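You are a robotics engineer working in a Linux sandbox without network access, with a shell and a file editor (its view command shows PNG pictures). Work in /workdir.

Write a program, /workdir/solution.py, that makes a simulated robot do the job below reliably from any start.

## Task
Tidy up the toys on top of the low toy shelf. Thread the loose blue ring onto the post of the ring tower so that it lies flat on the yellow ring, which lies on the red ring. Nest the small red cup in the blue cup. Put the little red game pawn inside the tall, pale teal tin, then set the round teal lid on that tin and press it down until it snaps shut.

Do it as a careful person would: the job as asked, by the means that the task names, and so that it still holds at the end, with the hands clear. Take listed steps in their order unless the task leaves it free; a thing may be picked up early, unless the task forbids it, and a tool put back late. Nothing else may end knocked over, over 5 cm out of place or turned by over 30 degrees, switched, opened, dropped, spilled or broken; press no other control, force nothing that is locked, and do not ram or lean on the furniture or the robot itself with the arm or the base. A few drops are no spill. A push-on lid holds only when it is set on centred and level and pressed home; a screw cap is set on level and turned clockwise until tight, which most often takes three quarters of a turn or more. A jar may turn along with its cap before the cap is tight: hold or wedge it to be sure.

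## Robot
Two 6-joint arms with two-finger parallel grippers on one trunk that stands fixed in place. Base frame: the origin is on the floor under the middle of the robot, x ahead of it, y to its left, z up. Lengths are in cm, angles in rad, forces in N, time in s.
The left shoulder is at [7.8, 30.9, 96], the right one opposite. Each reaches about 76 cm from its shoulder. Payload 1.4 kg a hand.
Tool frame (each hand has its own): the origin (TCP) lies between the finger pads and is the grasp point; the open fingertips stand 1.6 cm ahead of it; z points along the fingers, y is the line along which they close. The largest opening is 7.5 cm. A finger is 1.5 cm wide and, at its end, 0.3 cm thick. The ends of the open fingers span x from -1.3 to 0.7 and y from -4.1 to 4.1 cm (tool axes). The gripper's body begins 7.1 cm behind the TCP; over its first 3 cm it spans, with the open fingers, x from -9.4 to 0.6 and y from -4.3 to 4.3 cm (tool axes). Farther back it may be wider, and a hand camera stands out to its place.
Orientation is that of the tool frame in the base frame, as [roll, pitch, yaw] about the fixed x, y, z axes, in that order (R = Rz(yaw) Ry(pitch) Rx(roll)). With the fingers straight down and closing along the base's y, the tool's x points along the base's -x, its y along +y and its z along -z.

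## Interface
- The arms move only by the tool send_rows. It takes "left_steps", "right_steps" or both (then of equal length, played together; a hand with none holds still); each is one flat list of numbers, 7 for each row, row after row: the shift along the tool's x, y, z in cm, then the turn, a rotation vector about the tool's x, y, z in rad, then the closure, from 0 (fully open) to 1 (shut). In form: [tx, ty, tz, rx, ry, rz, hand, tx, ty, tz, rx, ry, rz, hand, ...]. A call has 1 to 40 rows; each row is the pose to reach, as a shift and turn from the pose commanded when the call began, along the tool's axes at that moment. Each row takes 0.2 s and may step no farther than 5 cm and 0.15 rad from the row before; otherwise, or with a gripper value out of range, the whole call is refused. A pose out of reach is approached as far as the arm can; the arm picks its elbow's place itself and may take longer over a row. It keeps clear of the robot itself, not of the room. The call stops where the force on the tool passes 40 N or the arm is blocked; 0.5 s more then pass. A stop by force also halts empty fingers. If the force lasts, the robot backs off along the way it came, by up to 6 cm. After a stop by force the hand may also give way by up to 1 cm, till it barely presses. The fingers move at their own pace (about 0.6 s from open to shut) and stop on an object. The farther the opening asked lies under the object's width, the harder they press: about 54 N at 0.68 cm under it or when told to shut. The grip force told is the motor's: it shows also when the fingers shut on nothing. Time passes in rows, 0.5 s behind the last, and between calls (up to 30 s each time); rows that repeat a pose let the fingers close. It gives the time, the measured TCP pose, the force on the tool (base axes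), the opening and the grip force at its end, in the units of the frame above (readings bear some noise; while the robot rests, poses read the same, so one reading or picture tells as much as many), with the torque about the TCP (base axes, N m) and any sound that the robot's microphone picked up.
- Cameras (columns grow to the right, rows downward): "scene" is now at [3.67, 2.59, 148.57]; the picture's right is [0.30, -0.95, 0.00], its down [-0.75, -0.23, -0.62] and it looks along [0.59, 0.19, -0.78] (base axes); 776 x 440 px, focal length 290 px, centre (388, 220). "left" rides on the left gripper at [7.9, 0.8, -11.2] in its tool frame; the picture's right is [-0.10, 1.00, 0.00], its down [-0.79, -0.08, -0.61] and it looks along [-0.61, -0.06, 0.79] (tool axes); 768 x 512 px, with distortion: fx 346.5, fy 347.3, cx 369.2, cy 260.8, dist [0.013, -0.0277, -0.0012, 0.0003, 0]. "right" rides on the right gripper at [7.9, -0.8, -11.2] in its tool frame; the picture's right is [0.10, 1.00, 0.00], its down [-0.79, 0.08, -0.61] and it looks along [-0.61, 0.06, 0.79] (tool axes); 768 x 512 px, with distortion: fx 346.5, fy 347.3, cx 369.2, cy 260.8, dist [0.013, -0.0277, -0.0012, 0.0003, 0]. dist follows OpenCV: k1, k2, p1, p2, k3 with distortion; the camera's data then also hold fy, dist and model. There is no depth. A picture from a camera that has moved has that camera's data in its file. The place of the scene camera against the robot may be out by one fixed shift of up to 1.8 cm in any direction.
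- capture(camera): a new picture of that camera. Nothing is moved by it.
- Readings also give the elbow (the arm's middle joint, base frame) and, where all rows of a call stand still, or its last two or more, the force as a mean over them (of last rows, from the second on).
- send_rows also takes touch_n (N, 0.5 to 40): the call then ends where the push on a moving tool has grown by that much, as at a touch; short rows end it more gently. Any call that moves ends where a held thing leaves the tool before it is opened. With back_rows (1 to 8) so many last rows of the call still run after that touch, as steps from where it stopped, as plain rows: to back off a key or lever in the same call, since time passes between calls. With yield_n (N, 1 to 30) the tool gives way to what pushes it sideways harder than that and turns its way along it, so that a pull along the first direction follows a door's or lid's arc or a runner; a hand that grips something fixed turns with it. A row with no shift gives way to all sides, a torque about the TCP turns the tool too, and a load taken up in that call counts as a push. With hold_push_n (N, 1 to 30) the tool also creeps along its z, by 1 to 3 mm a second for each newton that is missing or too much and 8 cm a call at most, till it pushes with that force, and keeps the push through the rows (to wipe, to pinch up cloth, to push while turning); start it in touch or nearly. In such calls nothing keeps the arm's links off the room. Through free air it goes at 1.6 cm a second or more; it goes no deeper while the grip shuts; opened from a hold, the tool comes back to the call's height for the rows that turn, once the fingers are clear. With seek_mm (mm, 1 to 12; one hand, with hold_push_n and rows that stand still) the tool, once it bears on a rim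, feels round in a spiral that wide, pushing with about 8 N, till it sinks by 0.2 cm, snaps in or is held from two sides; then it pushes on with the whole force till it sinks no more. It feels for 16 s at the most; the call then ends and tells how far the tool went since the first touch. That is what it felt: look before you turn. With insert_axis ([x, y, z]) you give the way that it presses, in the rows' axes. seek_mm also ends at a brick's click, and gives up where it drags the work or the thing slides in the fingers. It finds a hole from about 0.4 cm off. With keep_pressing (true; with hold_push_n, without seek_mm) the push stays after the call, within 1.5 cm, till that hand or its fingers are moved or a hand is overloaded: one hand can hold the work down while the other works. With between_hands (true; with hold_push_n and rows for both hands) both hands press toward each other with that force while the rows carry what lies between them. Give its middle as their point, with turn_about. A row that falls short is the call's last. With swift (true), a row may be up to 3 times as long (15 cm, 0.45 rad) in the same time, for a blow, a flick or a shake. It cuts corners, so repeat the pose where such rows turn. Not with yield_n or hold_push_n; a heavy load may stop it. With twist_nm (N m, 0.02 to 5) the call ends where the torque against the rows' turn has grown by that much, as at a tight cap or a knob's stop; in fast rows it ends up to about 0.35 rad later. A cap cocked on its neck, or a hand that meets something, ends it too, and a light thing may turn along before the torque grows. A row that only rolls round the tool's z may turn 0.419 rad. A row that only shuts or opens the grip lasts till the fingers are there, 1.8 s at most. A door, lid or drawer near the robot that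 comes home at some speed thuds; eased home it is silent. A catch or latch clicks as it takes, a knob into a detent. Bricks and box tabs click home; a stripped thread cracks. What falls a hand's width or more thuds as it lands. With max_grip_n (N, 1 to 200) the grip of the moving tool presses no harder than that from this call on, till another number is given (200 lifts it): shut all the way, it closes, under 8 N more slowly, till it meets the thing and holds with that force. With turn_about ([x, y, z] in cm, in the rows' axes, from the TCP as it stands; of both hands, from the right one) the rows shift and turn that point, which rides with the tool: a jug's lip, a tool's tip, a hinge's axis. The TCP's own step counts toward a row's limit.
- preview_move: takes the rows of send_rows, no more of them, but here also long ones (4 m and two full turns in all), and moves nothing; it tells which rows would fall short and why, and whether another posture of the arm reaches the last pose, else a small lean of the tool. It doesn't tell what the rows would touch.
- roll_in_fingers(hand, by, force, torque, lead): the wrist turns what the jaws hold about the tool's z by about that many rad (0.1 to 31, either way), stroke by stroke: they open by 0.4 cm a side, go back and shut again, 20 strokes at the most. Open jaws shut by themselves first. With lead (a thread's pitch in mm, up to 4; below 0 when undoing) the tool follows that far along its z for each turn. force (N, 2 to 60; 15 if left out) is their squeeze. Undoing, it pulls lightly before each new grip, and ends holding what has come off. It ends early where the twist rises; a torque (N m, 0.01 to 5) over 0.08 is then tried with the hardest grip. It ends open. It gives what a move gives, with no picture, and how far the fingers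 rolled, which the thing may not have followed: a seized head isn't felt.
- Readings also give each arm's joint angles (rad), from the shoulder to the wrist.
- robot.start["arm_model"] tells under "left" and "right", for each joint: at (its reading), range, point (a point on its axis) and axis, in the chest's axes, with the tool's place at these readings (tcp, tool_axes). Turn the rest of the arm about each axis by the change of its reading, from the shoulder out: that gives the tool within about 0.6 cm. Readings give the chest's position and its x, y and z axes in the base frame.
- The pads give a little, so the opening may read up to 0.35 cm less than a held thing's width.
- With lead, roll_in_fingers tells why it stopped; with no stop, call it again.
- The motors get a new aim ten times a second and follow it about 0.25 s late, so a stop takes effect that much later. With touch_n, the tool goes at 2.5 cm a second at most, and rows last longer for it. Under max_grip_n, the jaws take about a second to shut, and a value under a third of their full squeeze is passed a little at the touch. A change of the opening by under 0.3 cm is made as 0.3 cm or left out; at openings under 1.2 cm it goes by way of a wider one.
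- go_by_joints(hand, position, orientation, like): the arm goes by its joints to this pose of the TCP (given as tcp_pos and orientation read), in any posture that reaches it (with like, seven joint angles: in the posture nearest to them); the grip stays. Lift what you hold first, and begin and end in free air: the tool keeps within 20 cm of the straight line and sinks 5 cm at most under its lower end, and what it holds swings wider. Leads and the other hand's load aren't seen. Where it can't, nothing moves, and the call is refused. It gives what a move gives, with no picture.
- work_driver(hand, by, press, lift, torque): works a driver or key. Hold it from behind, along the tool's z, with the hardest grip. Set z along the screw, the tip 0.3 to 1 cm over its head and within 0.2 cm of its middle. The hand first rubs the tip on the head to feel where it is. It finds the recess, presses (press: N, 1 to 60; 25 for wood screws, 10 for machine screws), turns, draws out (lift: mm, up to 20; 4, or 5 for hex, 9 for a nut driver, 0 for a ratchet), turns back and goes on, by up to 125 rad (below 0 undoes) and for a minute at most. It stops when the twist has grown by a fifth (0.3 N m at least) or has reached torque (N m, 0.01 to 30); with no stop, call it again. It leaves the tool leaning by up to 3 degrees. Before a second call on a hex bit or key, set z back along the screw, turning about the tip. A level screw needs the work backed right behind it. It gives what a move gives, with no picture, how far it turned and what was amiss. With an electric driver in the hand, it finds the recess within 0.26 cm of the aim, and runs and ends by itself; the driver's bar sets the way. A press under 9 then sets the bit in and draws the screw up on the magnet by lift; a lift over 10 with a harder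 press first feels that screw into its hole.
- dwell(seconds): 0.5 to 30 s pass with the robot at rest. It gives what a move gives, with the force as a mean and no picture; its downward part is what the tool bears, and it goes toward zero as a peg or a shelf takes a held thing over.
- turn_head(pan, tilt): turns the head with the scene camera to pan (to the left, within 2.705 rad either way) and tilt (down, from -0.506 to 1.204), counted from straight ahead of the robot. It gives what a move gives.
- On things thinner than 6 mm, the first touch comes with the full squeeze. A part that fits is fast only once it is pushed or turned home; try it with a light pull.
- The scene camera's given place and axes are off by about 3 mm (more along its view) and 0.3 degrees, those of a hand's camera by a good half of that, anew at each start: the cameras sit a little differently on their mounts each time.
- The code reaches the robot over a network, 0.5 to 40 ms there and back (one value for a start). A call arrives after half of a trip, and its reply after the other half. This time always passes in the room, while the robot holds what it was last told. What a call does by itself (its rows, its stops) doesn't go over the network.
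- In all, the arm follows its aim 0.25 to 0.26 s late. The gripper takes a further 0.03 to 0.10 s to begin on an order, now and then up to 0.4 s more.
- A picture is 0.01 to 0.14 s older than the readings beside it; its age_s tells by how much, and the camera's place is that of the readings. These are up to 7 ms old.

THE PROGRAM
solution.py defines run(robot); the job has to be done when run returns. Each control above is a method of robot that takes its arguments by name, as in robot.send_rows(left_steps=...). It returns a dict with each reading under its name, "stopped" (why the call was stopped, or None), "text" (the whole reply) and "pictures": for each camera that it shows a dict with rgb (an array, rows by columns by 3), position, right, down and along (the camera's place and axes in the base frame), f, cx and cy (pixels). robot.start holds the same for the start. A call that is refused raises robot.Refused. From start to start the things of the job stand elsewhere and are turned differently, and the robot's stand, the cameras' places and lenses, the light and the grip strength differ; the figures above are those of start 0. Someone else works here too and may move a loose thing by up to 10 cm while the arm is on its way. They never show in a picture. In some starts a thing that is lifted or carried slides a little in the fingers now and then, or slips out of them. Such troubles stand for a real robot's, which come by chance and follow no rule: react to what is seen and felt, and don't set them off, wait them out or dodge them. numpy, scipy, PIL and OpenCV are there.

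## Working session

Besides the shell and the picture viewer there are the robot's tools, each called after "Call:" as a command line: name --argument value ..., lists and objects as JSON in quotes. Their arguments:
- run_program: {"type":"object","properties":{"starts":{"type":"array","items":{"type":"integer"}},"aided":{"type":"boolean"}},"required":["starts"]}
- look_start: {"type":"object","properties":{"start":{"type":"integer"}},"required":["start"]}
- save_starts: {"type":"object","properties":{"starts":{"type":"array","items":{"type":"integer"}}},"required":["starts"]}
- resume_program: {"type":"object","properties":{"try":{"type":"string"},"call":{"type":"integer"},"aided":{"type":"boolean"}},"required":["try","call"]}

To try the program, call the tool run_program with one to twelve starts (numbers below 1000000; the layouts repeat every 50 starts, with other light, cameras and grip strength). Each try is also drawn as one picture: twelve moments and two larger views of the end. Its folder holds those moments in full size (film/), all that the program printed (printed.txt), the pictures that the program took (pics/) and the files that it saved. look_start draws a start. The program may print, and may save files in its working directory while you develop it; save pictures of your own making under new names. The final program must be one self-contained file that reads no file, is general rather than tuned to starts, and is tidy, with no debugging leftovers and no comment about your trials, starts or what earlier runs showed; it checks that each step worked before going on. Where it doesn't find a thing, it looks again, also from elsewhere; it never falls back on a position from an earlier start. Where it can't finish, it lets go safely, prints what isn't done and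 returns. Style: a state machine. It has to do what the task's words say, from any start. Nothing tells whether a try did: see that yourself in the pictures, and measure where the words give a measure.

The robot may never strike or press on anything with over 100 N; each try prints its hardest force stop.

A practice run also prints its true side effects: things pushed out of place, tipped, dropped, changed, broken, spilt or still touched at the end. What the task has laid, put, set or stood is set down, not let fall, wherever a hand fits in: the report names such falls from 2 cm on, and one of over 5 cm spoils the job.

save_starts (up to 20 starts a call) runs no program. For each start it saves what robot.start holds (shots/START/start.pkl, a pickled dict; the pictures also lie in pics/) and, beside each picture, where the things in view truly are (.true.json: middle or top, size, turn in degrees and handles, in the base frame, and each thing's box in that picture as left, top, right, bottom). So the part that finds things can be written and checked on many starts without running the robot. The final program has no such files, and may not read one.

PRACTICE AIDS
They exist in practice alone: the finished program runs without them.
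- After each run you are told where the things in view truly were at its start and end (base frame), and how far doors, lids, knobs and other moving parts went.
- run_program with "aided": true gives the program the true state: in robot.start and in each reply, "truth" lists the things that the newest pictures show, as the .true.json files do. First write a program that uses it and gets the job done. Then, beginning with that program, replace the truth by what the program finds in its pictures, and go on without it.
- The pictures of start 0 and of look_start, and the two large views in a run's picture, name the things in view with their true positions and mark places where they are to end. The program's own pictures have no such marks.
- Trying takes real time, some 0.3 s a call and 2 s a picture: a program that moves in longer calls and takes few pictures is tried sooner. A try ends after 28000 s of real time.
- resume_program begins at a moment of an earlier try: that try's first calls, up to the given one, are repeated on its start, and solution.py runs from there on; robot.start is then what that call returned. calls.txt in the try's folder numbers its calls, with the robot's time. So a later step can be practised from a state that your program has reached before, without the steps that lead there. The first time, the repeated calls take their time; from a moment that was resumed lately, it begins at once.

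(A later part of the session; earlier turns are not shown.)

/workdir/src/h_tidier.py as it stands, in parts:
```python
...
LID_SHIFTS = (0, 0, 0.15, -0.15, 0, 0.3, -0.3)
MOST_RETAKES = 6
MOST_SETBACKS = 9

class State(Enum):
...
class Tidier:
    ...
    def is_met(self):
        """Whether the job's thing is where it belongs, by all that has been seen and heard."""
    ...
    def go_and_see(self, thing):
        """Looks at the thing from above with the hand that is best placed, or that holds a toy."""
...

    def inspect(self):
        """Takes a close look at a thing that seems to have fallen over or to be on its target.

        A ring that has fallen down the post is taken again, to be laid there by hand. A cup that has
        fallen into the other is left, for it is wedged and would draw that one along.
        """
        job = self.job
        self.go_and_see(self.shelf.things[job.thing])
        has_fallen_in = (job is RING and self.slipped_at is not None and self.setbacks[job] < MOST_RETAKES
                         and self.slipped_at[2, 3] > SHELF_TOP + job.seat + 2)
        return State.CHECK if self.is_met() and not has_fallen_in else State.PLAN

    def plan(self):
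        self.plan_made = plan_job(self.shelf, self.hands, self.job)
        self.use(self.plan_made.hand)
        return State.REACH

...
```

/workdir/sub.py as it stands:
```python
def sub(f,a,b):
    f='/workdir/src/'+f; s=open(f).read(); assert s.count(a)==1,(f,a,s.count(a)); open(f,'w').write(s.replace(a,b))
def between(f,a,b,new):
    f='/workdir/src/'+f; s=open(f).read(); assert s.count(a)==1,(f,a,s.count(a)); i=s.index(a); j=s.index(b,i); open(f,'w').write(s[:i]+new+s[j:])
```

Call:
run_program --starts '[1,13,20,29,4,9]' --aided true

```text
start 1: the program ran to its end; ended at 193 s after 117 calls; force stops 0; side effects: none; picture: runs/031_start1/film.png
truly, at the start (base frame, cm): tower ring middle [41.6, 8.7, 70.9], turned 64.0 degrees; tower ring middle [56.7, 17.0, 74.3], turned 180.0 degrees; stacking cup middle [62.2, 1.4, 72.0], turned 92.0 degrees; stacking cup top [41.7, -5.9, 70.5], turned -99.0 degrees; game pawn middle [45.1, -13.4, 72.1], turned 121.0 degrees; tea caddy middle [63.7, -9.6, 76.4], turned -76.0 degrees; stacking cup middle [41.7, -5.9, 72.1], turned -99.0 degrees; leafy plant middle [50.3, 49.8, 85.2], turned 180.0 degrees; tea caddy lid middle [59.7, -27.0, 71.7], turned 180.0 degrees
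truly, at the end (base frame, cm): tower ring middle [56.7, 17.0, 76.1], turned 80.0 degrees; tower ring middle [56.7, 17.0, 74.3], turned 180.0 degrees; stacking cup middle [41.7, -5.9, 72.8], turned 70.0 degrees; stacking cup top [41.7, -5.9, 70.5], turned -100.0 degrees; game pawn middle [45.1, -13.4, 72.1], turned 121.0 degrees; tea caddy middle [63.7, -9.6, 76.4], turned -76.0 degrees; leafy plant middle [50.3, 49.8, 85.2], turned 180.0 degrees
LOWER: the fingers do not hold the ring (opening 7.48 cm)
LOWER: the fingers do not hold the red cup (opening 7.51 cm)
Done: thread the blue ring onto the post
Done: nest the red cup in the blue cup
NOT done: put the pawn in the tin
NOT done: press the lid onto the tin

start 13: the program ran to its end; ended at 189 s after 116 calls; force stops 0; side effects: none; picture: runs/031_start13/film.png
truly, at the start (base frame, cm): tower ring middle [45.0, 2.1, 70.9], turned 15.0 degrees; tower ring middle [48.0, 14.0, 74.3], turned 180.0 degrees; stacking cup middle [57.3, 0.2, 72.0], turned -112.0 degrees; stacking cup top [39.5, -8.3, 70.5], turned 8.0 degrees; game pawn middle [38.7, -32.6, 72.1], turned 31.0 degrees; tea caddy middle [55.4, -13.2, 76.4], turned 38.0 degrees; stacking cup middle [39.5, -8.3, 72.1], turned 8.0 degrees; leafy plant middle [45.3, 49.8, 85.2], turned 180.0 degrees; tower ring middle [48.0, 14.0, 72.5], turned 180.0 degrees; ring tower middle [48.0, 14.0, 76.0], turned 180.0 degrees; tea caddy lid middle [51.0, -30.0, 71.7], turned 180.0 degrees
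truly, at the end (base frame, cm): tower ring middle [47.8, 14.0, 76.1], turned 18.0 degrees; tower ring middle [48.0, 14.0, 74.3], turned 180.0 degrees; stacking cup middle [39.5, -8.3, 72.8], turned -161.0 degrees; stacking cup top [39.5, -8.3, 70.5], turned 8.0 degrees; game pawn middle [38.7, -32.6, 72.1], turned 31.0 degrees; tea caddy middle [55.4, -13.2, 76.4], turned 38.0 degrees; leafy plant middle [45.3, 49.8, 85.2], turned 180.0 degrees
LOWER: the fingers do not hold the ring (opening 7.47 cm)
LOWER: the fingers do not hold the red cup (opening 7.46 cm)
Done: thread the blue ring onto the post
Done: nest the red cup in the blue cup
NOT done: put the pawn in the tin
NOT done: press the lid onto the tin

start 20: the program ran to its end; ended at 191 s after 118 calls; force stops 0; side effects: tower ring was dropped, not set down; picture: runs/031_start20/film.png
truly, at the start (base frame, cm): tower ring middle [42.9, 8.7, 70.9], turned 167.0 degrees; tower ring middle [48.0, 19.9, 74.3], turned 180.0 degrees; stacking cup middle [58.5, 5.8, 72.0], turned 111.0 degrees; stacking cup top [39.2, -2.3, 70.5], turned 74.0 degrees; game pawn middle [39.9, -18.3, 72.1], turned 163.0 degrees; tea caddy middle [56.9, -11.0, 76.4], turned -15.0 degrees; leafy plant middle [45.3, 54.8, 85.2], turned 180.0 degrees; stacking cup middle [39.2, -2.3, 72.1], turned 74.0 degrees; tea caddy lid middle [51.0, -24.1, 71.7], turned 180.0 degrees; tower ring middle [48.0, 19.9, 72.5], turned 180.0 degrees; ring tower middle [48.0, 19.9, 76.0], turned 180.0 degrees
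truly, at the end (base frame, cm): tower ring middle [47.8, 20.0, 76.1], turned -165.0 degrees; tower ring middle [48.0, 19.9, 74.3], turned 180.0 degrees; stacking cup middle [39.2, -2.3, 72.9], turned 62.0 degrees; stacking cup top [39.2, -2.3, 70.5], turned 73.0 degrees; game pawn middle [39.9, -18.3, 72.1], turned 163.0 degrees; tea caddy middle [56.9, -11.0, 76.4], turned -15.0 degrees; leafy plant middle [45.3, 54.8, 85.2], turned 180.0 degrees
LOWER: the fingers do not hold the ring (opening 7.45 cm)
LOWER: the fingers do not hold the red cup (opening 7.51 cm)
Done: thread the blue ring onto the post
Done: nest the red cup in the blue cup
NOT done: put the pawn in the tin
NOT done: press the lid onto the tin

start 29: the program ran to its end; ended at 200 s after 122 calls; force stops 0; side effects: none; picture: runs/031_start29/film.png
truly, at the start (base frame, cm): tower ring middle [47.2, 9.9, 70.9], turned -76.0 degrees; tower ring middle [60.9, 22.0, 74.3], turned 180.0 degrees; stacking cup middle [68.4, 1.9, 72.0], turned -152.0 degrees; stacking cup top [45.8, -4.5, 70.5], turned 13.0 degrees; game pawn middle [55.8, -25.4, 72.1], turned 90.0 degrees; tea caddy middle [66.9, -8.0, 76.4], turned 180.0 degrees; stacking cup middle [45.8, -4.5, 72.1], turned 13.0 degrees; tower ring middle [60.9, 22.0, 72.5], turned 180.0 degrees; ring tower middle [60.9, 22.0, 76.0], turned 180.0 degrees
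truly, at the end (base frame, cm): tower ring middle [60.9, 22.0, 76.1], turned -50.0 degrees; tower ring middle [60.9, 22.0, 74.3], turned 180.0 degrees; stacking cup middle [45.8, -4.5, 72.8], turned -156.0 degrees; stacking cup top [45.8, -4.5, 70.5], turned 13.0 degrees; game pawn middle [55.8, -25.4, 72.1], turned 90.0 degrees; tea caddy middle [66.9, -8.0, 76.4], turned 180.0 degrees
LOWER: the fingers do not hold the ring (opening 7.46 cm)
LOWER: the fingers do not hold the red cup (opening 7.5 cm)
Done: thread the blue ring onto the post
Done: nest the red cup in the blue cup
NOT done: put the pawn in the tin
NOT done: press the lid onto the tin

start 4: the program ran to its end; ended at 181 s after 113 calls; force stops 0; side effects: none; picture: runs/031_start4/film.png
truly, at the start (base frame, cm): tower ring middle [41.2, 20.3, 70.9], turned -114.0 degrees; tower ring middle [53.0, 19.0, 74.3], turned -180.0 degrees; stacking cup middle [47.3, 3.2, 72.0], turned 9.0 degrees; stacking cup top [57.1, 1.7, 70.5], turned -96.0 degrees; game pawn middle [41.9, -6.8, 72.1], turned -91.0 degrees; tea caddy middle [59.2, -9.1, 76.4], turned -84.0 degrees; tower ring middle [53.0, 19.0, 72.5], turned -180.0 degrees; ring tower middle [53.0, 19.0, 76.0], turned -180.0 degrees; stacking cup middle [57.1, 1.7, 72.1], turned -96.0 degrees
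truly, at the end (base frame, cm): tower ring middle [52.9, 19.2, 76.1], turned -124.0 degrees; tower ring middle [53.0, 19.1, 74.3], turned 180.0 degrees; stacking cup middle [57.1, 1.7, 72.9], turned 4.0 degrees; stacking cup top [57.1, 1.7, 70.5], turned -97.0 degrees; game pawn middle [41.9, -6.8, 72.1], turned -91.0 degrees; tea caddy middle [59.2, -9.1, 76.4], turned -84.0 degrees; leafy plant middle [50.3, 54.8, 85.2], turned 180.0 degrees
LOWER: the fingers do not hold the ring (opening 7.45 cm)
LOWER: the fingers do not hold the red cup (opening 7.48 cm)
Done: thread the blue ring onto the post
Done: nest the red cup in the blue cup
NOT done: put the pawn in the tin
NOT done: press the lid onto the tin

start 9: the program ran to its end; ended at 173 s after 108 calls; force stops 0; side effects: none; picture: runs/031_start9/film.png
truly, at the start (base frame, cm): tower ring middle [41.7, 14.2, 70.9], turned 56.0 degrees; tower ring middle [57.9, 27.0, 74.3], turned 180.0 degrees; stacking cup middle [63.9, 10.9, 72.0], turned -15.0 degrees; stacking cup top [48.9, 1.9, 70.5], turned -101.0 degrees; game pawn middle [39.7, -14.3, 72.1], turned 84.0 degrees; tea caddy middle [63.9, -3.0, 76.4], turned 180.0 degrees; leafy plant middle [50.3, 59.8, 85.2], turned 180.0 degrees; stacking cup middle [48.9, 1.9, 72.1], turned -101.0 degrees
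truly, at the end (base frame, cm): tower ring middle [57.7, 27.0, 76.1], turned 77.0 degrees; tower ring middle [57.9, 27.0, 74.3], turned 180.0 degrees; stacking cup middle [48.9, 1.9, 72.9], turned -44.0 degrees; stacking cup top [48.9, 1.9, 70.5], turned -100.0 degrees; game pawn middle [39.7, -14.3, 72.1], turned 84.0 degrees; tea caddy middle [63.9, -3.0, 76.4], turned 180.0 degrees; leafy plant middle [50.3, 59.8, 85.2], turned 180.0 degrees
LOWER: the fingers do not hold the ring (opening 7.45 cm)
LOWER: the fingers do not hold the red cup (opening 7.5 cm)
Done: thread the blue ring onto the post
Done: nest the red cup in the blue cup
NOT done: put the pawn in the tin
NOT done: press the lid onto the tin
```

```bash
cd /workdir && for s in 20 4; do echo == $s; grep -v "swing\|slide miss\| look \|head plant" runs/031_start$s/log.txt | awk '/DROPPED/{n++} n>=1' | head -42 | cut -c1-170; done
```

```text
== 20
  65.4    ! DROPPED [0.  0.  5.2 0. ]
  68.6 RECOVER -> State.SURVEY
  76.7 SURVEY -> State.CHOOSE
  76.7 CHOOSE -> State.INSPECT
  84.2        rel [ 0.14 -0.07  5.01] lean [-0.5  0.4] T1 L grip [ 0.43 -0.14 15.05] true [0.  0.  5.2 0. ]
  84.2 INSPECT -> State.PLAN
  84.2 PLAN -> State.REACH
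  84.2   plan ring left tilt 10 head -25 merit 2.0
  86.0     fingers (7.5,) 7.45 0.0
  87.5        rel [ 0.12 -0.07  5.05] lean [-0.5 -0. ] T1 L grip [ 0.32 -0.07 13.15] true [0.  0.  5.2 0. ]
  89.0        rel [ 0.12 -0.08  5.13] lean [-0.8  0. ] T1 L grip [ 0.59 -0.25  9.04] true [0.  0.  5.2 0. ]
  91.3        rel [ 0.13 -0.09  5.14] lean [-0.6  0.2] T1 L grip [0.33 0.07 5.04] true [0.  0.  5.2 0. ]
  93.2        rel [ 0.11 -0.07  5.13] lean [-0.2 -0. ] T0 L grip [0.01 0.05 2.23] true [0.  0.  5.2 0. ]
  93.2 REACH -> State.GRASP
  95.1     fingers (0, 25) 6.26 20.7
  98.7        rel [-0.21 -0.07 14.59] lean [ 0.2 -0.2] T0  grip [-0.15 -0.01  2.01] true [-0.2  0.  14.6  1. ]
  98.7 GRASP -> State.CARRY
 100.6        rel [-0.23 -0.09 15.67] lean [0.8 0. ] T1  grip [-0.15 -0.01  2.01] true [-0.3 -0.1 15.6  1. ]
 100.6 CARRY -> State.LOWER
 100.6   stance merit 3.1 head -13 height 5.2
 102.5        rel [ 0.02 -0.02 12.94] lean [ 0.2 -0. ] T0  grip [-0.15 -0.01  2.02] true [ 0.  0. 13.  1.]
 108.8        rel [-0.05  0.06  5.15] lean [-0.3  0.2] T0  grip [-0.15 -0.01  2.01] true [-0.2  0.1  5.2  0. ]
 108.8 LOWER -> State.RELEASE
 110.1     fingers (7.5,) 7.48 0.1
 113.8        rel [-0.1   0.09  5.16] lean [-0.7 -0.2] T1 L grip [-0.07 -0.01  8.24] true [-0.2  0.1  5.2  0. ]
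 113.8 RELEASE -> State.CHECK
 113.8 CHECK -> State.SURVEY
 122.2 SURVEY -> State.CHOOSE
 122.2 CHOOSE -> State.PLAN
 122.2 PLAN -> State.REACH
 122.2   plan red cup left tilt 38 head 1 merit 7.1
 123.5     fingers (7.5,) 7.48 0.0
 127.6        rel [19.34  8.03 -0.02] lean [-0.  0.] T0  grip [-29.49   5.83  43.01] true [19.3  8.1  0.   0. ]
 132.6        rel [19.33  8.01 -0.02] lean [-0.  0.] T0  grip [ 3.83  0.05 10.32] true [19.3  8.1  0.   0. ]
 134.7        rel [19.27  7.96 -0.02] lean [-0. -0.] T0  grip [ 2.94 -0.08  6.48] true [19.3  8.1  0.   0. ]
 136.5        rel [19.31  7.94 -0.02] lean [-0.1 -0. ] T0  grip [ 2.29 -0.24  3.85] true [19.3  8.1  0.   0. ]
 140.1        rel [19.27  7.91 -0.02] lean [-0.1 -0. ] T0  grip [2.13 0.22 4.05] true [19.3  8.1  0.   0. ]
 140.1 REACH -> State.GRASP
 143.0     fingers (0, 15) 4.75 11.7
 144.9        rel [18.19  8.11  3.48] lean [ 0.8 -0.4] T1  grip [ 2.06 -0.01  3.92] true [18.3  8.3  3.4  1. ]
 144.9 GRASP -> State.CARRY
 147.8        rel [11.22  7.96 15.85] lean [ 1.2 -0.6] T1  grip [2.06 0.01 3.93] true [11.4  8.  15.6  1. ]
== 4
  62.8    ! DROPPED [-0.1 -0.1  5.2  0. ]
  66.0 RECOVER -> State.SURVEY
  74.4 SURVEY -> State.CHOOSE
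  74.4 CHOOSE -> State.INSPECT
  82.3        rel [-0.08 -0.11  5.13] lean [-0.1 -0.3] T0 L grip [ 0.3  -0.44 15.  ] true [-0.1 -0.1  5.2  0. ]
  82.3 INSPECT -> State.PLAN
  82.3 PLAN -> State.REACH
  82.3   plan ring left tilt 18 head -1 merit 2.2
  84.0     fingers (7.5,) 7.45 0.0
  86.0        rel [-0.05 -0.09  5.1 ] lean [-0.1  0. ] T0 L grip [ 2.26 -0.03 12.71] true [-0.1 -0.1  5.2  0. ]
  87.4        rel [-0.05 -0.09  5.13] lean [-0.3  0.1] T0 L grip [ 1.06 -0.03  8.94] true [-0.1 -0.1  5.2  0. ]
  89.6        rel [-0.07 -0.09  5.15] lean [ 0.1 -0.1] T0 L grip [0.54 0.15 4.88] true [-0.1 -0.1  5.2  0. ]
  91.5        rel [-0.12 -0.1   5.18] lean [ 0.6 -0. ] T1 L grip [ 0.06 -0.1   2.04] true [-0.1 -0.1  5.2  0. ]
  91.5 REACH -> State.GRASP
  93.1     fingers (0, 25) 6.29 26.5
  96.6        rel [-0.28  0.   14.7 ] lean [ 1.1 -0.1] T1  grip [-0.04 -0.    1.83] true [-0.2  0.  14.6  0. ]
  96.6 GRASP -> State.CARRY
  98.5        rel [-0.11 -0.04 15.84] lean [ 0.2 -0.4] T0  grip [-0.04  0.    1.84] true [ 0.  -0.1 15.7  1. ]
  98.5 CARRY -> State.LOWER
  98.5   stance merit 3.0 head -12 height 5.2
 100.3        rel [ 0.05  0.04 13.01] lean [-0.1  0.1] T0  grip [-0.05  0.01  1.85] true [ 0.1  0.  12.9  1. ]
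 106.4        rel [-0.1   0.07  5.21] lean [ 0.1 -0.2] T0  grip [-0.05  0.    1.87] true [-0.1  0.1  5.2  0. ]
 106.4 LOWER -> State.RELEASE
 107.6     fingers (7.5,) 7.49 0.2
 111.3        rel [-0.02  0.12  5.13] lean [-0.2  0.1] T0 L grip [0.6  0.15 8.06] true [-0.1  0.2  5.2  0. ]
 111.3 RELEASE -> State.CHECK
 111.3 CHECK -> State.SURVEY
 119.7 SURVEY -> State.CHOOSE
 119.7 CHOOSE -> State.PLAN
 119.7 PLAN -> State.REACH
 119.7   plan red cup left tilt 42 head -32 merit 7.1
 121.1     fingers (7.5,) 7.49 0.0
 127.2        rel [-9.77  1.47 -0.02] lean [0. 0.] T0  grip [ 8.65 -0.17 15.33] true [-9.8  1.5  0.   0. ]
 128.8        rel [-9.8   1.45 -0.02] lean [0. 0.] T0  grip [ 4.55 -0.15 10.36] true [-9.8  1.5  0.   0. ]
 131.1        rel [-9.7   1.45 -0.01] lean [-0.  0.] T0  grip [ 3.21 -0.12  6.28] true [-9.8  1.5  0.   0. ]
 132.9        rel [-9.7   1.32 -0.01] lean [-0.  0.] T0  grip [ 2.26 -0.1   3.68] true [-9.8  1.5  0.   0. ]
 132.9 REACH -> State.GRASP
 135.5     fingers (0, 15) 5.08 15.5
 137.6        rel [-10.69   2.2    3.72] lean [ 0.5 -0.2] T1  grip [2.72 0.   3.56] true [-10.8   2.2   3.7   0. ]
 137.6 GRASP -> State.CARRY
 140.2        rel [-11.07   2.37  15.59] lean [ 1.3 -0.7] T1  grip [ 2.72 -0.01  3.59] true [-11.    2.3  15.5   1. ]
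 142.4        rel [-4.55  3.31 15.44] lean [ 0.6 -0.7] T1  grip [ 2.72 -0.04  3.6 ] true [-4.4  3.2 15.4  1. ]
```

```bash
cd /workdir && python - <<'EOF'
from sub import *
between('h_tidier.py','    def inspect(self):','    def plan(self):','''    def inspect(self):
        """Takes a close look at a thing that seems to have fallen over or to be on its target."""
        self.go_and_see(self.shelf.things[self.job.thing])
        return State.CHECK if self.is_met() else State.PLAN

''')
sub('h_tidier.py','MOST_RETAKES = 6\n','')
EOF
grep -n slipped_at src/*.py; diff src_v4/h_tidier.py src/h_tidier.py; ./mk.sh hooks.py
```

```text
src/h_tidier.py:42:        self.job = self.plan_made = self.stance = self.grip = self.slipped_at = None
src/h_tidier.py:292:            self.job, self.slipped_at = left[0], None
src/h_tidier.py:310:        if job is PAWN and self.slipped_at is not None and self.is_over_target(self.slipped_at):
src/h_tidier.py:427:        self.grip, self.slipped_at, self.shelf.things[job.thing] = None, None, self.shelf.seated(job)
src/h_tidier.py:452:            self.grip, self.slipped_at = None, hand.pose @ self.grip
6c6
< SEARCH_SIDES = (0, 18, -18, 36, -36)
---
> SEARCH_SPOTS = [(depth, side) for side in (0, 18, 36, -18, -36) for depth in (9, 20)]
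42,43c42,43
<         self.job = self.plan_made = self.stance = self.grip = None
<         self.pushes, self.is_in_line, self.lid_is_shut, self.fell_over_target = 0, False, False, False
---
>         self.job = self.plan_made = self.stance = self.grip = self.slipped_at = None
>         self.pushes, self.is_in_line, self.lid_is_shut = 0, False, False
171c171
<         return length(miss[:2]) < 0.8 and miss[2] < 0.7 and thing.tilt < 0.15
---
>         return length(miss[:2]) < 1.0 and miss[2] < 1.1 and thing.tilt < 0.25
214c214
<     def is_over_target(self):
---
>     def is_over_target(self, pose):
216c216
<         return target is not None and length((self.hand.pose[:3, 3] - target.place)[:2]) < target.radius + 1
---
>         return target is not None and length((pose[:3, 3] - target.place)[:2]) < target.radius + 1
222c222
<         if self.is_over_target():
---
>         if self.is_over_target(hand.pose):
228c228
<         return grasp_pose(self.job, self.shelf.things[self.job.thing], self.plan_made.tilt, self.plan_made.heading)
---
>         return grasp_pose(self.shelf, self.job, self.plan_made.tilt, self.plan_made.heading)
291c291,292
<         self.job = left[0]
---
>         if self.job is not left[0]:
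>             self.job, self.slipped_at = left[0], None
294,295c295,296
<         has_fallen = self.shelf.things[self.job.thing].tilt > 0.3
<         return State.INSPECT if has_fallen or self.shelf.is_at_target(self.job) else State.PLAN
---
>         is_upset = self.shelf.things[self.job.thing].has_fallen or self.shelf.is_at_target(self.job)
>         return State.INSPECT if is_upset else State.PLAN
298c299
<         """Looks for what the job lacks with the hands' cameras, from above each part of the shelf.
---
>         """Looks for what the job lacks with the hands' cameras: at its target, then all over the shelf.
303,304c304,306
<         for side in SEARCH_SIDES:
<             self.go_and_see(Thing("pawn", frame([shelf.back - 11, side, SHELF_TOP])))
---
>         spots = [Thing("pawn", frame([shelf.front + depth, side, SHELF_TOP])) for depth, side in SEARCH_SPOTS]
>         for spot in [thing for thing in shelf.copies() if thing.name == job.target] + spots:
>             self.go_and_see(spot)
308c310
<         if job is PAWN and self.fell_over_target and job.target in shelf.things:
---
>         if job is PAWN and self.slipped_at is not None and self.is_over_target(self.slipped_at):
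342c344
<         hand.sounds, self.pushes, self.lid_is_shut, self.fell_over_target = "", 0, False, False
---
>         hand.sounds, self.pushes, self.lid_is_shut = "", 0, False
425c427
<         self.grip, self.shelf.things[job.thing] = None, self.shelf.seated(job)
---
>         self.grip, self.slipped_at, self.shelf.things[job.thing] = None, None, self.shelf.seated(job)
450c452
<             self.grip, self.fell_over_target = None, self.is_over_target()
---
>             self.grip, self.slipped_at = None, hand.pose @ self.grip
1810 solution.py
```

Call:
run_program --starts '[51,52,54,56,57,59,60,61,63,64,65,69]' --aided true

```text
start 51: the program ran to its end; ended at 236 s after 151 calls; force stops 0; side effects: none; picture: runs/032_start51/film.png
truly, at the start (base frame, cm): tower ring middle [41.6, 8.7, 70.9], turned 64.0 degrees; tower ring middle [56.7, 17.0, 74.3], turned 180.0 degrees; stacking cup middle [62.2, 1.4, 72.0], turned 92.0 degrees; stacking cup top [41.7, -5.9, 70.5], turned -99.0 degrees; game pawn middle [45.1, -13.4, 72.1], turned 121.0 degrees; tea caddy middle [63.7, -9.6, 76.4], turned -76.0 degrees; leafy plant middle [50.3, 49.8, 85.2], turned 180.0 degrees; stacking cup middle [41.7, -5.9, 72.1], turned -99.0 degrees; tea caddy lid middle [59.7, -27.0, 71.7], turned 180.0 degrees
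truly, at the end (base frame, cm): tower ring middle [56.5, 17.0, 76.1], turned 85.0 degrees; tower ring middle [56.7, 17.0, 74.3], turned 180.0 degrees; stacking cup middle [41.6, -6.0, 72.9], turned 92.0 degrees; stacking cup top [41.6, -6.0, 70.5], turned -100.0 degrees; game pawn middle [67.0, -9.2, 72.5], turned 108.0 degrees; tea caddy middle [63.8, -9.5, 76.4], turned -77.0 degrees; leafy plant middle [50.3, 49.8, 85.2], turned 180.0 degrees
Done: thread the blue ring onto the post
Done: nest the red cup in the blue cup
Done: put the pawn in the tin
Done: press the lid onto the tin

start 52: the program ran to its end; ended at 235 s after 149 calls; force stops 0; side effects: none; picture: runs/032_start52/film.png
truly, at the start (base frame, cm): tower ring middle [42.4, 4.7, 70.9], turned -94.0 degrees; tower ring middle [57.7, 22.0, 74.3], turned 180.0 degrees; stacking cup middle [61.8, 4.5, 72.0], turned -172.0 degrees; stacking cup top [46.2, -5.9, 70.5], turned 160.0 degrees; game pawn middle [41.0, -18.0, 72.1], turned -143.0 degrees; tea caddy middle [59.0, -5.8, 76.4], turned 172.0 degrees; stacking cup middle [46.2, -5.9, 72.1], turned 160.0 degrees; tea caddy lid middle [60.7, -22.0, 71.7], turned 180.0 degrees
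truly, at the end (base frame, cm): tower ring middle [57.6, 22.0, 76.1], turned -79.0 degrees; tower ring middle [57.7, 22.0, 74.3], turned 180.0 degrees; stacking cup middle [46.1, -6.0, 73.2], turned -151.0 degrees; stacking cup top [46.1, -6.0, 70.5], turned 160.0 degrees; game pawn middle [60.8, -5.0, 72.5], turned -142.0 degrees; tea caddy middle [59.1, -5.7, 76.4], turned 172.0 degrees; leafy plant middle [50.3, 54.8, 85.2], turned 180.0 degrees
Done: thread the blue ring onto the post
Done: nest the red cup in the blue cup
Done: put the pawn in the tin
Done: press the lid onto the tin

start 54: the program ran to its end; ended at 223 s after 138 calls; force stops 0; side effects: none; picture: runs/032_start54/film.png
truly, at the start (base frame, cm): tower ring middle [41.2, 20.3, 70.9], turned -114.0 degrees; tower ring middle [53.0, 19.0, 74.3], turned 180.0 degrees; stacking cup middle [47.3, 3.2, 72.0], turned 8.0 degrees; stacking cup top [57.1, 1.7, 70.5], turned -96.0 degrees; game pawn middle [41.9, -6.8, 72.1], turned -91.0 degrees; tea caddy middle [59.2, -9.1, 76.4], turned -84.0 degrees; tower ring middle [53.0, 19.0, 72.5], turned 180.0 degrees; ring tower middle [53.0, 19.0, 76.0], turned 180.0 degrees; tea caddy lid middle [56.0, -25.0, 71.7], turned 180.0 degrees; stacking cup middle [57.1, 1.7, 72.1], turned -96.0 degrees
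truly, at the end (base frame, cm): tower ring middle [53.0, 19.0, 76.1], turned -114.0 degrees; tower ring middle [53.0, 19.0, 74.3], turned 180.0 degrees; stacking cup middle [57.2, 1.6, 72.9], turned 5.0 degrees; stacking cup top [57.2, 1.6, 70.5], turned -97.0 degrees; game pawn middle [61.1, -8.5, 72.5], turned -100.0 degrees; tea caddy middle [59.3, -9.1, 76.4], turned -84.0 degrees; leafy plant middle [50.3, 54.8, 85.2], turned 180.0 degrees
Done: thread the blue ring onto the post
Done: nest the red cup in the blue cup
Done: put the pawn in the tin
Done: press the lid onto the tin

start 56: the program ran to its end; ended at 241 s after 153 calls; force stops 0; side effects: none; picture: runs/032_start56/film.png
truly, at the start (base frame, cm): tower ring middle [44.3, 11.3, 70.9], turned 116.0 degrees; tower ring middle [56.5, 22.0, 74.3], turned -180.0 degrees; stacking cup middle [63.2, 7.8, 72.0], turned 154.0 degrees; stacking cup top [43.1, -4.3, 70.5], turned -88.0 degrees; game pawn middle [53.1, -13.1, 72.1], turned -133.0 degrees; tea caddy middle [62.7, -3.6, 76.4], turned -157.0 degrees; stacking cup middle [43.1, -4.3, 72.1], turned -88.0 degrees; leafy plant middle [50.3, 54.8, 85.2], turned 180.0 degrees
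truly, at the end (base frame, cm): tower ring middle [56.4, 22.1, 76.1], turned 133.0 degrees; tower ring middle [56.5, 22.0, 74.3], turned -180.0 degrees; stacking cup middle [43.0, -4.3, 72.9], turned 148.0 degrees; stacking cup top [43.0, -4.3, 70.5], turned -89.0 degrees; game pawn middle [66.0, -2.1, 72.5], turned -126.0 degrees; tea caddy middle [63.1, -3.4, 76.4], turned -158.0 degrees; leafy plant middle [50.3, 54.8, 85.2], turned 180.0 degrees
Done: thread the blue ring onto the post
Done: nest the red cup in the blue cup
Done: put the pawn in the tin
Done: press the lid onto the tin

start 57: the program ran to its end; ended at 225 s after 144 calls; force stops 0; side effects: none; picture: runs/032_start57/film.png
truly, at the start (base frame, cm): tower ring middle [46.0, 2.9, 70.9], turned -35.0 degrees; tower ring middle [54.4, 17.0, 74.3], turned 180.0 degrees; stacking cup middle [62.9, 0.2, 72.0], turned 82.0 degrees; stacking cup top [43.2, -7.4, 70.5], turned -46.0 degrees; game pawn middle [44.8, -28.3, 72.1], turned -164.0 degrees; tea caddy middle [60.8, -11.7, 76.4], turned -105.0 degrees; stacking cup middle [43.2, -7.4, 72.1], turned -46.0 degrees; leafy plant middle [50.3, 49.8, 85.2], turned 180.0 degrees; tea caddy lid middle [57.4, -27.0, 71.7], turned 180.0 degrees
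truly, at the end (base frame, cm): tower ring middle [54.2, 17.0, 76.1], turned -17.0 degrees; tower ring middle [54.4, 17.0, 74.3], turned 180.0 degrees; stacking cup middle [44.0, -8.2, 73.3], turned 66.0 degrees; stacking cup top [44.0, -8.2, 70.5], turned -45.0 degrees; game pawn middle [63.7, -10.7, 72.5], turned -148.0 degrees; tea caddy middle [61.0, -11.7, 76.4], turned -105.0 degrees; leafy plant middle [50.3, 49.8, 85.2], turned 180.0 degrees
Done: thread the blue ring onto the post
Done: nest the red cup in the blue cup
Done: put the pawn in the tin
Done: press the lid onto the tin

start 59: the program ran to its end; ended at 244 s after 156 calls; force stops 0; side effects: none; picture: runs/032_start59/film.png
truly, at the start (base frame, cm): tower ring middle [41.7, 14.2, 70.9], turned 56.0 degrees; tower ring middle [57.9, 27.0, 74.3], turned 180.0 degrees; stacking cup middle [63.9, 10.9, 72.0], turned -15.0 degrees; stacking cup top [48.9, 1.9, 70.5], turned -101.0 degrees; game pawn middle [39.7, -14.3, 72.1], turned 84.0 degrees; tea caddy middle [63.9, -3.0, 76.4], turned 180.0 degrees; stacking cup middle [48.9, 1.9, 72.1], turned -101.0 degrees; tower ring middle [57.9, 27.0, 72.5], turned 180.0 degrees; ring tower middle [57.9, 27.0, 76.0], turned 180.0 degrees; tea caddy lid middle [60.9, -17.0, 71.7], turned 180.0 degrees
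truly, at the end (base frame, cm): tower ring middle [57.8, 27.1, 76.1], turned 76.0 degrees; tower ring middle [57.9, 27.0, 74.3], turned 180.0 degrees; stacking cup middle [49.1, 1.8, 73.3], turned -57.0 degrees; stacking cup top [49.1, 1.8, 70.5], turned -101.0 degrees; game pawn middle [67.3, -1.7, 72.5], turned 89.0 degrees; tea caddy middle [64.3, -3.0, 76.4], turned 179.0 degrees; leafy plant middle [50.3, 59.8, 85.2], turned 180.0 degrees
Done: thread the blue ring onto the post
Done: nest the red cup in the blue cup
Done: put the pawn in the tin
Done: press the lid onto the tin

start 60: the program ran to its end; ended at 248 s after 153 calls; force stops 0; side effects: none; picture: runs/032_start60/film.png
truly, at the start (base frame, cm): tower ring middle [47.1, 3.4, 70.9], turned 168.0 degrees; tower ring middle [62.8, 22.0, 74.3], turned 180.0 degrees; stacking cup middle [69.9, 1.8, 72.0], turned 65.0 degrees; stacking cup top [59.8, 5.7, 70.5], turned 91.0 degrees; game pawn middle [49.8, -4.5, 72.1], turned -30.0 degrees; tea caddy middle [68.8, -8.0, 76.4], turned 180.0 degrees; stacking cup middle [59.8, 5.7, 72.1], turned 91.0 degrees; tower ring middle [62.8, 22.0, 72.5], turned 180.0 degrees; ring tower middle [62.8, 22.0, 76.0], turned 180.0 degrees
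truly, at the end (base frame, cm): tower ring middle [62.9, 22.0, 76.1], turned -168.0 degrees; tower ring middle [62.8, 22.0, 74.3], turned 180.0 degrees; stacking cup middle [60.0, 5.6, 72.9], turned 79.0 degrees; stacking cup top [60.0, 5.6, 70.5], turned 90.0 degrees; game pawn middle [72.0, -6.6, 72.5], turned -28.0 degrees; tea caddy middle [69.2, -7.7, 76.4], turned -180.0 degrees
Done: thread the blue ring onto the post
Done: nest the red cup in the blue cup
Done: put the pawn in the tin
Done: press the lid onto the tin

start 61: the program ran to its end; ended at 241 s after 150 calls; force stops 0; side effects: none; picture: runs/032_start61/film.png
truly, at the start (base frame, cm): tower ring middle [53.8, 7.6, 70.9], turned 70.0 degrees; tower ring middle [53.0, 19.2, 74.3], turned 180.0 degrees; stacking cup middle [65.0, 6.5, 72.0], turned 142.0 degrees; stacking cup top [43.7, -6.4, 70.5], turned 156.0 degrees; game pawn middle [40.6, -25.5, 72.1], turned -156.0 degrees; tea caddy middle [59.9, -9.2, 76.4], turned 148.0 degrees; stacking cup middle [43.7, -6.4, 72.1], turned 156.0 degrees; leafy plant middle [50.3, 54.8, 85.2], turned 180.0 degrees; tea caddy lid middle [56.0, -24.8, 71.7], turned 180.0 degrees
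truly, at the end (base frame, cm): tower ring middle [53.0, 19.2, 76.1], turned 107.0 degrees; tower ring middle [53.0, 19.2, 74.3], turned 180.0 degrees; stacking cup middle [43.9, -6.5, 73.3], turned 114.0 degrees; stacking cup top [43.9, -6.4, 70.5], turned 156.0 degrees; game pawn middle [62.1, -8.4, 72.5], turned -143.0 degrees; tea caddy middle [60.0, -9.1, 76.4], turned 147.0 degrees; leafy plant middle [50.3, 54.8, 85.2], turned 180.0 degrees
Done: thread the blue ring onto the post
Done: nest the red cup in the blue cup
Done: put the pawn in the tin
Done: press the lid onto the tin

start 63: the program ran to its end; ended at 228 s after 142 calls; force stops 0; side effects: none; picture: runs/032_start63/film.png
truly, at the start (base frame, cm): tower ring middle [45.0, 2.1, 70.9], turned 15.0 degrees; tower ring middle [48.0, 14.0, 74.3], turned 180.0 degrees; stacking cup middle [57.3, 0.2, 72.0], turned -112.0 degrees; stacking cup top [39.5, -8.3, 70.5], turned 8.0 degrees; game pawn middle [38.7, -32.6, 72.1], turned 31.0 degrees; tea caddy middle [55.4, -13.2, 76.4], turned 38.0 degrees; leafy plant middle [45.3, 49.8, 85.2], turned 180.0 degrees; stacking cup middle [39.5, -8.3, 72.1], turned 8.0 degrees; tea caddy lid middle [51.0, -30.0, 71.7], turned 180.0 degrees; tower ring middle [48.0, 14.0, 72.5], turned 180.0 degrees
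truly, at the end (base frame, cm): tower ring middle [47.8, 14.1, 76.1], turned 18.0 degrees; tower ring middle [48.0, 14.0, 74.3], turned 180.0 degrees; stacking cup middle [39.8, -8.8, 73.0], turned -157.0 degrees; stacking cup top [39.8, -8.8, 70.5], turned 10.0 degrees; game pawn middle [57.6, -12.9, 72.5], turned 44.0 degrees; tea caddy middle [55.5, -13.2, 76.4], turned 39.0 degrees; leafy plant middle [45.3, 49.8, 85.2], turned 180.0 degrees
Done: thread the blue ring onto the post
Done: nest the red cup in the blue cup
Done: put the pawn in the tin
Done: press the lid onto the tin

start 64: the program ran to its end; ended at 239 s after 143 calls; force stops 0; side effects: none; picture: runs/032_start64/film.png
truly, at the start (base frame, cm): tower ring middle [47.9, -4.1, 70.9], turned -62.0 degrees; tower ring middle [63.1, 17.0, 74.3], turned 180.0 degrees; stacking cup middle [70.4, -0.9, 72.0], turned 4.0 degrees; stacking cup top [53.1, -17.4, 70.5], turned -58.0 degrees; game pawn middle [54.8, -27.4, 72.1], turned -48.0 degrees; tea caddy middle [68.6, -14.3, 76.4], turned -12.0 degrees; stacking cup middle [53.1, -17.4, 72.1], turned -58.0 degrees
truly, at the end (base frame, cm): tower ring middle [63.1, 17.0, 76.1], turned -36.0 degrees; tower ring middle [63.1, 17.0, 74.3], turned 180.0 degrees; stacking cup middle [53.2, -17.7, 73.2], turned -16.0 degrees; stacking cup top [53.1, -17.6, 70.5], turned -57.0 degrees; game pawn middle [70.4, -13.8, 72.5], turned -41.0 degrees; tea caddy middle [68.7, -14.3, 76.4], turned -13.0 degrees
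Done: thread the blue ring onto the post
Done: nest the red cup in the blue cup
Done: put the pawn in the tin
Done: press the lid onto the tin

start 65: the program ran to its end; ended at 238 s after 144 calls; force stops 0; side effects: none; picture: runs/032_start65/film.png
truly, at the start (base frame, cm): tower ring middle [45.5, 3.1, 70.9], turned 63.0 degrees; tower ring middle [51.2, 17.0, 74.3], turned 180.0 degrees; stacking cup middle [58.9, 1.2, 72.0], turned 144.0 degrees; stacking cup top [36.0, 1.4, 70.5], turned -102.0 degrees; game pawn middle [44.0, -6.4, 72.1], turned 37.0 degrees; tea caddy middle [55.5, -9.4, 76.4], turned -174.0 degrees; leafy plant middle [45.3, 49.8, 85.2], turned 180.0 degrees; stacking cup middle [36.0, 1.4, 72.1], turned -102.0 degrees; tea caddy lid middle [54.2, -27.0, 71.7], turned 180.0 degrees
truly, at the end (base frame, cm): tower ring middle [51.1, 17.1, 76.1], turned 69.0 degrees; tower ring middle [51.2, 17.0, 74.3], turned 180.0 degrees; stacking cup middle [36.2, 1.3, 73.1], turned 116.0 degrees; stacking cup top [36.2, 1.3, 70.5], turned -102.0 degrees; game pawn middle [57.1, -9.5, 72.5], turned -35.0 degrees; tea caddy middle [55.6, -9.4, 76.4], turned -174.0 degrees; leafy plant middle [45.3, 49.8, 85.2], turned 180.0 degrees
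Done: thread the blue ring onto the post
Done: nest the red cup in the blue cup
Done: put the pawn in the tin
Done: press the lid onto the tin

start 69: the program ran to its end; ended at 250 s after 154 calls; force stops 0; side effects: none; picture: runs/032_start69/film.png
truly, at the start (base frame, cm): tower ring middle [49.6, 18.1, 70.9], turned -81.0 degrees; tower ring middle [62.4, 27.0, 74.3], turned -180.0 degrees; stacking cup middle [66.3, 6.9, 72.0], turned 16.0 degrees; stacking cup top [51.6, 8.5, 70.5], turned 8.0 degrees; game pawn middle [44.8, -13.3, 72.1], turned 29.0 degrees; tea caddy middle [68.4, -3.0, 76.4], turned -180.0 degrees; leafy plant middle [55.3, 59.8, 85.2], turned 180.0 degrees; stacking cup middle [51.6, 8.5, 72.1], turned 8.0 degrees
truly, at the end (base frame, cm): tower ring middle [62.2, 27.0, 76.1], turned -69.0 degrees; tower ring middle [62.4, 27.0, 74.3], turned -180.0 degrees; stacking cup middle [51.6, 8.6, 72.9], turned 41.0 degrees; stacking cup top [51.6, 8.6, 70.5], turned 7.0 degrees; game pawn middle [71.4, -1.5, 72.5], turned 40.0 degrees; tea caddy middle [68.8, -2.8, 76.4], turned 179.0 degrees
REACH: the pawn does not show where it should be
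Done: thread the blue ring onto the post
Done: nest the red cup in the blue cup
Done: put the pawn in the tin
Done: press the lid onto the tin
```

```bash
cd /workdir && for r in runs/02[39]_* runs/032_*; do echo $r $(grep END $r/log.txt | cut -d'|' -f2) $(grep "stance merit" $r/log.txt | sed -n 2p | cut -c8-) $(grep "plan red cup" $r/log.txt | tail -1| cut -c8-); done; grep -h -A14 "plan red cup" runs/032_start57/log.txt | head -0; awk '/plan red cup/{n=1} n' runs/032_start57/log.txt | sed -n 20,50p | cut -c1-190
```

```text
runs/023_start0 red cup at [54.2 -8.9 70.9 1. ] stance merit 3.8 head -38 height 2.0 plan red cup right tilt 38 head -2 merit 5.5
runs/023_start10 red cup at [60.1 5.6 70.9 0. ] stance merit 3.8 head -23 height 1.9 plan red cup left tilt 58 head -35 merit 2.4
runs/023_start14 red cup at [ 53.2 -17.4 70.9 0. ] stance merit 3.8 head 14 height 2.0 plan red cup right tilt 58 head 12 merit 4.3
runs/023_start15 red cup at [36.1 1.4 70.9 0. ] stance merit 3.8 head -42 height 1.8 plan red cup left tilt 58 head -28 merit 4.8
runs/023_start19 red cup at [51.4 8.6 70.9 0. ] stance merit 3.8 head -25 height 1.7 plan red cup left tilt 54 head -46 merit 6.7
runs/023_start23 red cup at [58.6 3.2 71.1 0. ] stance merit 3.8 head -27 height 1.7 plan red cup left tilt 54 head -22 merit 6.4
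runs/023_start25 red cup at [50.8 3.7 70.9 0. ] stance merit 3.8 head -30 height 1.8 plan red cup left tilt 26 head -17 merit 7.5
runs/023_start29 red cup at [45.8 -4.5 70.9 0. ] stance merit 3.8 head -40 height 2.3 plan red cup left tilt 58 head -36 merit 5.1
runs/023_start32 red cup at [46. -3.4 70.9 0. ] stance merit 3.8 head -39 height 1.8 plan red cup left tilt 50 head -49 merit 5.8
runs/023_start35 red cup at [ 57.8 -14.5 71.2 0. ] stance merit 3.4 head -40 height 2.0 plan red cup left tilt 54 head 6 merit 5.3
runs/023_start39 red cup at [54.9 1.9 70.9 0. ] stance merit 3.6 head -2 height 5.2 plan red cup left tilt 54 head -31 merit 6.0
runs/023_start9 red cup at [48.9 2. 70.9 0. ] stance merit 3.8 head -33 height 1.8 plan red cup left tilt 46 head -6 merit 7.0
runs/029_start50 red cup at [55.5 -9.4 70.9 0. ] stance merit 3.5 head -37 height 0.9 plan red cup left tilt 58 head -25 merit 3.4
runs/029_start53 red cup at [ 49.9 -10.3 71.1 1. ] stance merit 3.8 head -41 height 0.9 plan red cup left tilt 54 head -34 merit 6.1
runs/029_start55 red cup at [45.4 5.5 70.9 0. ] stance merit 3.8 head -31 height 2.0 plan red cup left tilt 54 head -34 merit 6.0
runs/029_start58 red cup at [ 40.7 -14.9 70.9 0. ] stance merit 3.8 head -52 height 1.6 plan red cup left tilt 34 head -26 merit 7.4
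runs/029_start62 red cup at [44.9 5.3 71.1 3. ] stance merit 3.8 head -32 height 1.8 plan red cup left tilt 50 head -3 merit 6.1
runs/029_start66 red cup at [43.3 -5.4 70.9 0. ] stance merit 3.8 head -43 height 1.8 plan red cup left tilt 22 head -28 merit 7.5
runs/029_start67 red cup at [44.2 -1.3 70.9 0. ] stance merit 3.8 head -39 height 1.8 plan red cup left tilt 30 head -18 merit 7.4
runs/029_start68 red cup at [47.1 -9.1 70.9 0. ] stance merit 3.8 head -43 height 0.9 plan red cup left tilt 54 head -41 merit 6.8
runs/029_start71 red cup at [ 43.9 -10.5 71.1 2. ] stance merit 3.8 head -46 height 1.5 plan red cup left tilt 38 head -25 merit 7.3
runs/029_start72 red cup at [44.7 -6.7 70.9 0. ] stance merit 3.8 head 30 height 1.8 plan red cup right tilt 38 head 43 merit 7.3
runs/029_start74 red cup at [42.5 -8.6 71. 3. ] stance merit 3.8 head -46 height 2.0 plan red cup left tilt 58 head -26 merit 5.8
runs/029_start76 red cup at [48.2 -5.7 70.9 0. ] stance merit 3.8 head -39 height 1.9 plan red cup left tilt 38 head -22 merit 7.3
runs/032_start51 red cup at [41.6 -6. 70.9 0. ] stance merit 3.8 head -44 height 1.9 plan red cup left tilt 50 head -38 merit 6.9
runs/032_start52 red cup at [46.1 -6. 71.1 2. ] stance merit 3.8 head -41 height 1.7 plan red cup left tilt 50 head -49 merit 6.0
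runs/032_start54 red cup at [57.2 1.6 70.9 0. ] stance merit 3.7 head -41 height 1.6 plan red cup left tilt 42 head -32 merit 7.1
runs/032_start56 red cup at [43. -4.3 70.9 0. ] stance merit 3.8 head -43 height 1.8 plan red cup left tilt 50 head -33 merit 6.1
runs/032_start57 red cup at [44. -8.2 71.3 0. ] stance merit 3.8 head -44 height 0.9 plan red cup left tilt 54 head -27 merit 6.4
runs/032_start59 red cup at [49.1 1.8 71.3 0. ] stance merit 3.8 head -32 height 1.8 plan red cup left tilt 46 head -6 merit 7.0
runs/032_start60 red cup at [60. 5.6 70.9 0. ] stance merit 3.8 head -24 height 1.8 plan red cup left tilt 58 head -35 merit 1.6
runs/032_start61 red cup at [43.9 -6.5 71.2 1. ] stance merit 3.8 head -43 height 1.8 plan red cup left tilt 50 head -9 merit 6.9
runs/032_start63 red cup at [39.8 -8.8 71. 0. ] stance merit 3.8 head -48 height 0.9 plan red cup left tilt 38 head -4 merit 7.1
runs/032_start64 red cup at [ 53.2 -17.7 71. 3. ] stance merit 3.8 head -45 height 2.3 plan red cup left tilt 58 head -26 merit 2.9
runs/032_start65 red cup at [36.2 1.3 71. 2. ] stance merit 3.8 head -44 height 1.9 plan red cup left tilt 58 head -29 merit 5.0
runs/032_start69 red cup at [51.6 8.6 70.9 0. ] stance merit 3.8 head -25 height 1.7 plan red cup left tilt 54 head -46 merit 6.7
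 101.7 GRASP -> State.CARRY
 104.5     swing left [57.08  4.14 90.08] miss [-0.07  0.06 -0.08] w 4.75
 104.5   look 19 left d [-0.08  0.18 -0.03] [-0.  -0.2 -0. ] tin:103/140 lid:65/72
 104.5        rel [12.81 11.5  16.08] lean [-1.8 -2.4] T3  grip [2.79 0.19 2.88] true [12.8 11.4 15.7  3. ]
 107.9     swing left [44.35 -6.39 89.9 ] miss [-0.03  0.07 -0.2 ] w 4.75
 107.9   look 20 left d [ 0.14 -0.    0.06] [-0.2 -0.3 -0. ] pawn:39/42 tin:89/125 lid:60/63
 107.9        rel [ 0.26  0.58 15.99] lean [-2.7 -1.2] T3  grip [2.79 0.2  2.87] true [ 0.3  0.5 15.7  3. ]
 109.9     swing left [44.45 -6.3  81.87] miss [-0.08  0.17 -0.37] w 4.75
 109.9   look 21 left d [-0.04  0.03 -0.09] [-0.   0.  -0.1] pawn:36/41 tin:52/68 blue cup:51/53 lid:20/30
 109.9        rel [0.09 1.   7.89] lean [-5.1 -1.5] T5  grip [2.82 0.31 2.71] true [0.  0.8 7.5 5. ]
 109.9 CARRY -> State.LOWER
 109.9   stance merit 3.8 head -44 height 0.9
 111.7     slide miss [-0.34  0.16 -0.47] [ 0.6  0.6 -0.3] F [-3.2, 3.3, 0.4] w 4.75
 111.7   look 22 left d [0.02 0.   0.11] [-0.1 -0.  -0. ] pawn:38/41 tin:49/60 blue cup:57/64 lid:0/6
 111.7        rel [-0.32  0.1   4.82] lean [ 0.4 -0.3] T1  grip [2.84 0.33 2.7 ] true [-0.2  0.   4.7  1. ]
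 113.7     slide miss [ 0.04  0.06 -0.06] [ 0.5  0.7 -0. ] F [-1.4, -0.8, -2.3] w 4.75
 115.4     slide miss [-0.03  0.02 -0.06] [ 0.5  0.6 -0. ] F [-0.1, 0.1, 2.0] w 4.75
 115.4   look 23 left d [0.02 0.04 0.02] [-0.1 -0.   0.1] pawn:40/43 tin:48/62 blue cup:54/59 lid:3/8
 115.4        rel [-0.01  0.1   5.16] lean [ 0.5 -0.3] T1  grip [2.84 0.32 2.69] true [0.1 0.  5.1 1. ]
 117.4     slide miss [ 0.09 -0.09  0.11] [ 0.2  0.2 -0. ] F [-2.0, 0.9, 2.2] w 4.75
 119.0     slide miss [ 0.77 -0.54  1.08] [-1.  -1.2  0.1] F [-1.8, 1.2, 3.5] w 4.75
 119.0   look 24 left d [-0.17  0.18  0.07] [-0.1 -0.2  0.1] pawn:37/42 tin:34/45 blue cup:67/75 lid:2/3
 119.0        rel [-0.02  0.13  2.06] lean [-1.3  1. ] T2  grip [2.84 0.32 2.69] true [0.1 0.  2.  0. ]
 119.0 LOWER -> State.RELEASE
 120.2     fingers (6.1,) 6.16 0.0
 121.9     slide miss [ 0.13 -0.14  0.19] [ 0.2  0.3 -0. ] F [-0.7, -0.2, -2.3] w 6.16
 124.0     slide miss [ 0.25 -0.19  0.3 ] [-0.  -0.   0.2] F [2.9, -4.0, -2.0] w 6.16
 124.0   look 25 left d [-0.04 -0.07 -0.11] [ 0.2  0.2 -0. ] pawn:38/41 tin:74/87 blue cup:27/30 lid:51/59 red cup:42/44
 124.0        rel [-0.01 -0.    1.29] lean [-1.   1.5] T2 L grip [7.55 0.67 8.39] true [0.  0.  1.3 0. ]
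 124.0 RELEASE -> State.CHECK
 124.0 CHECK -> State.SURVEY
```

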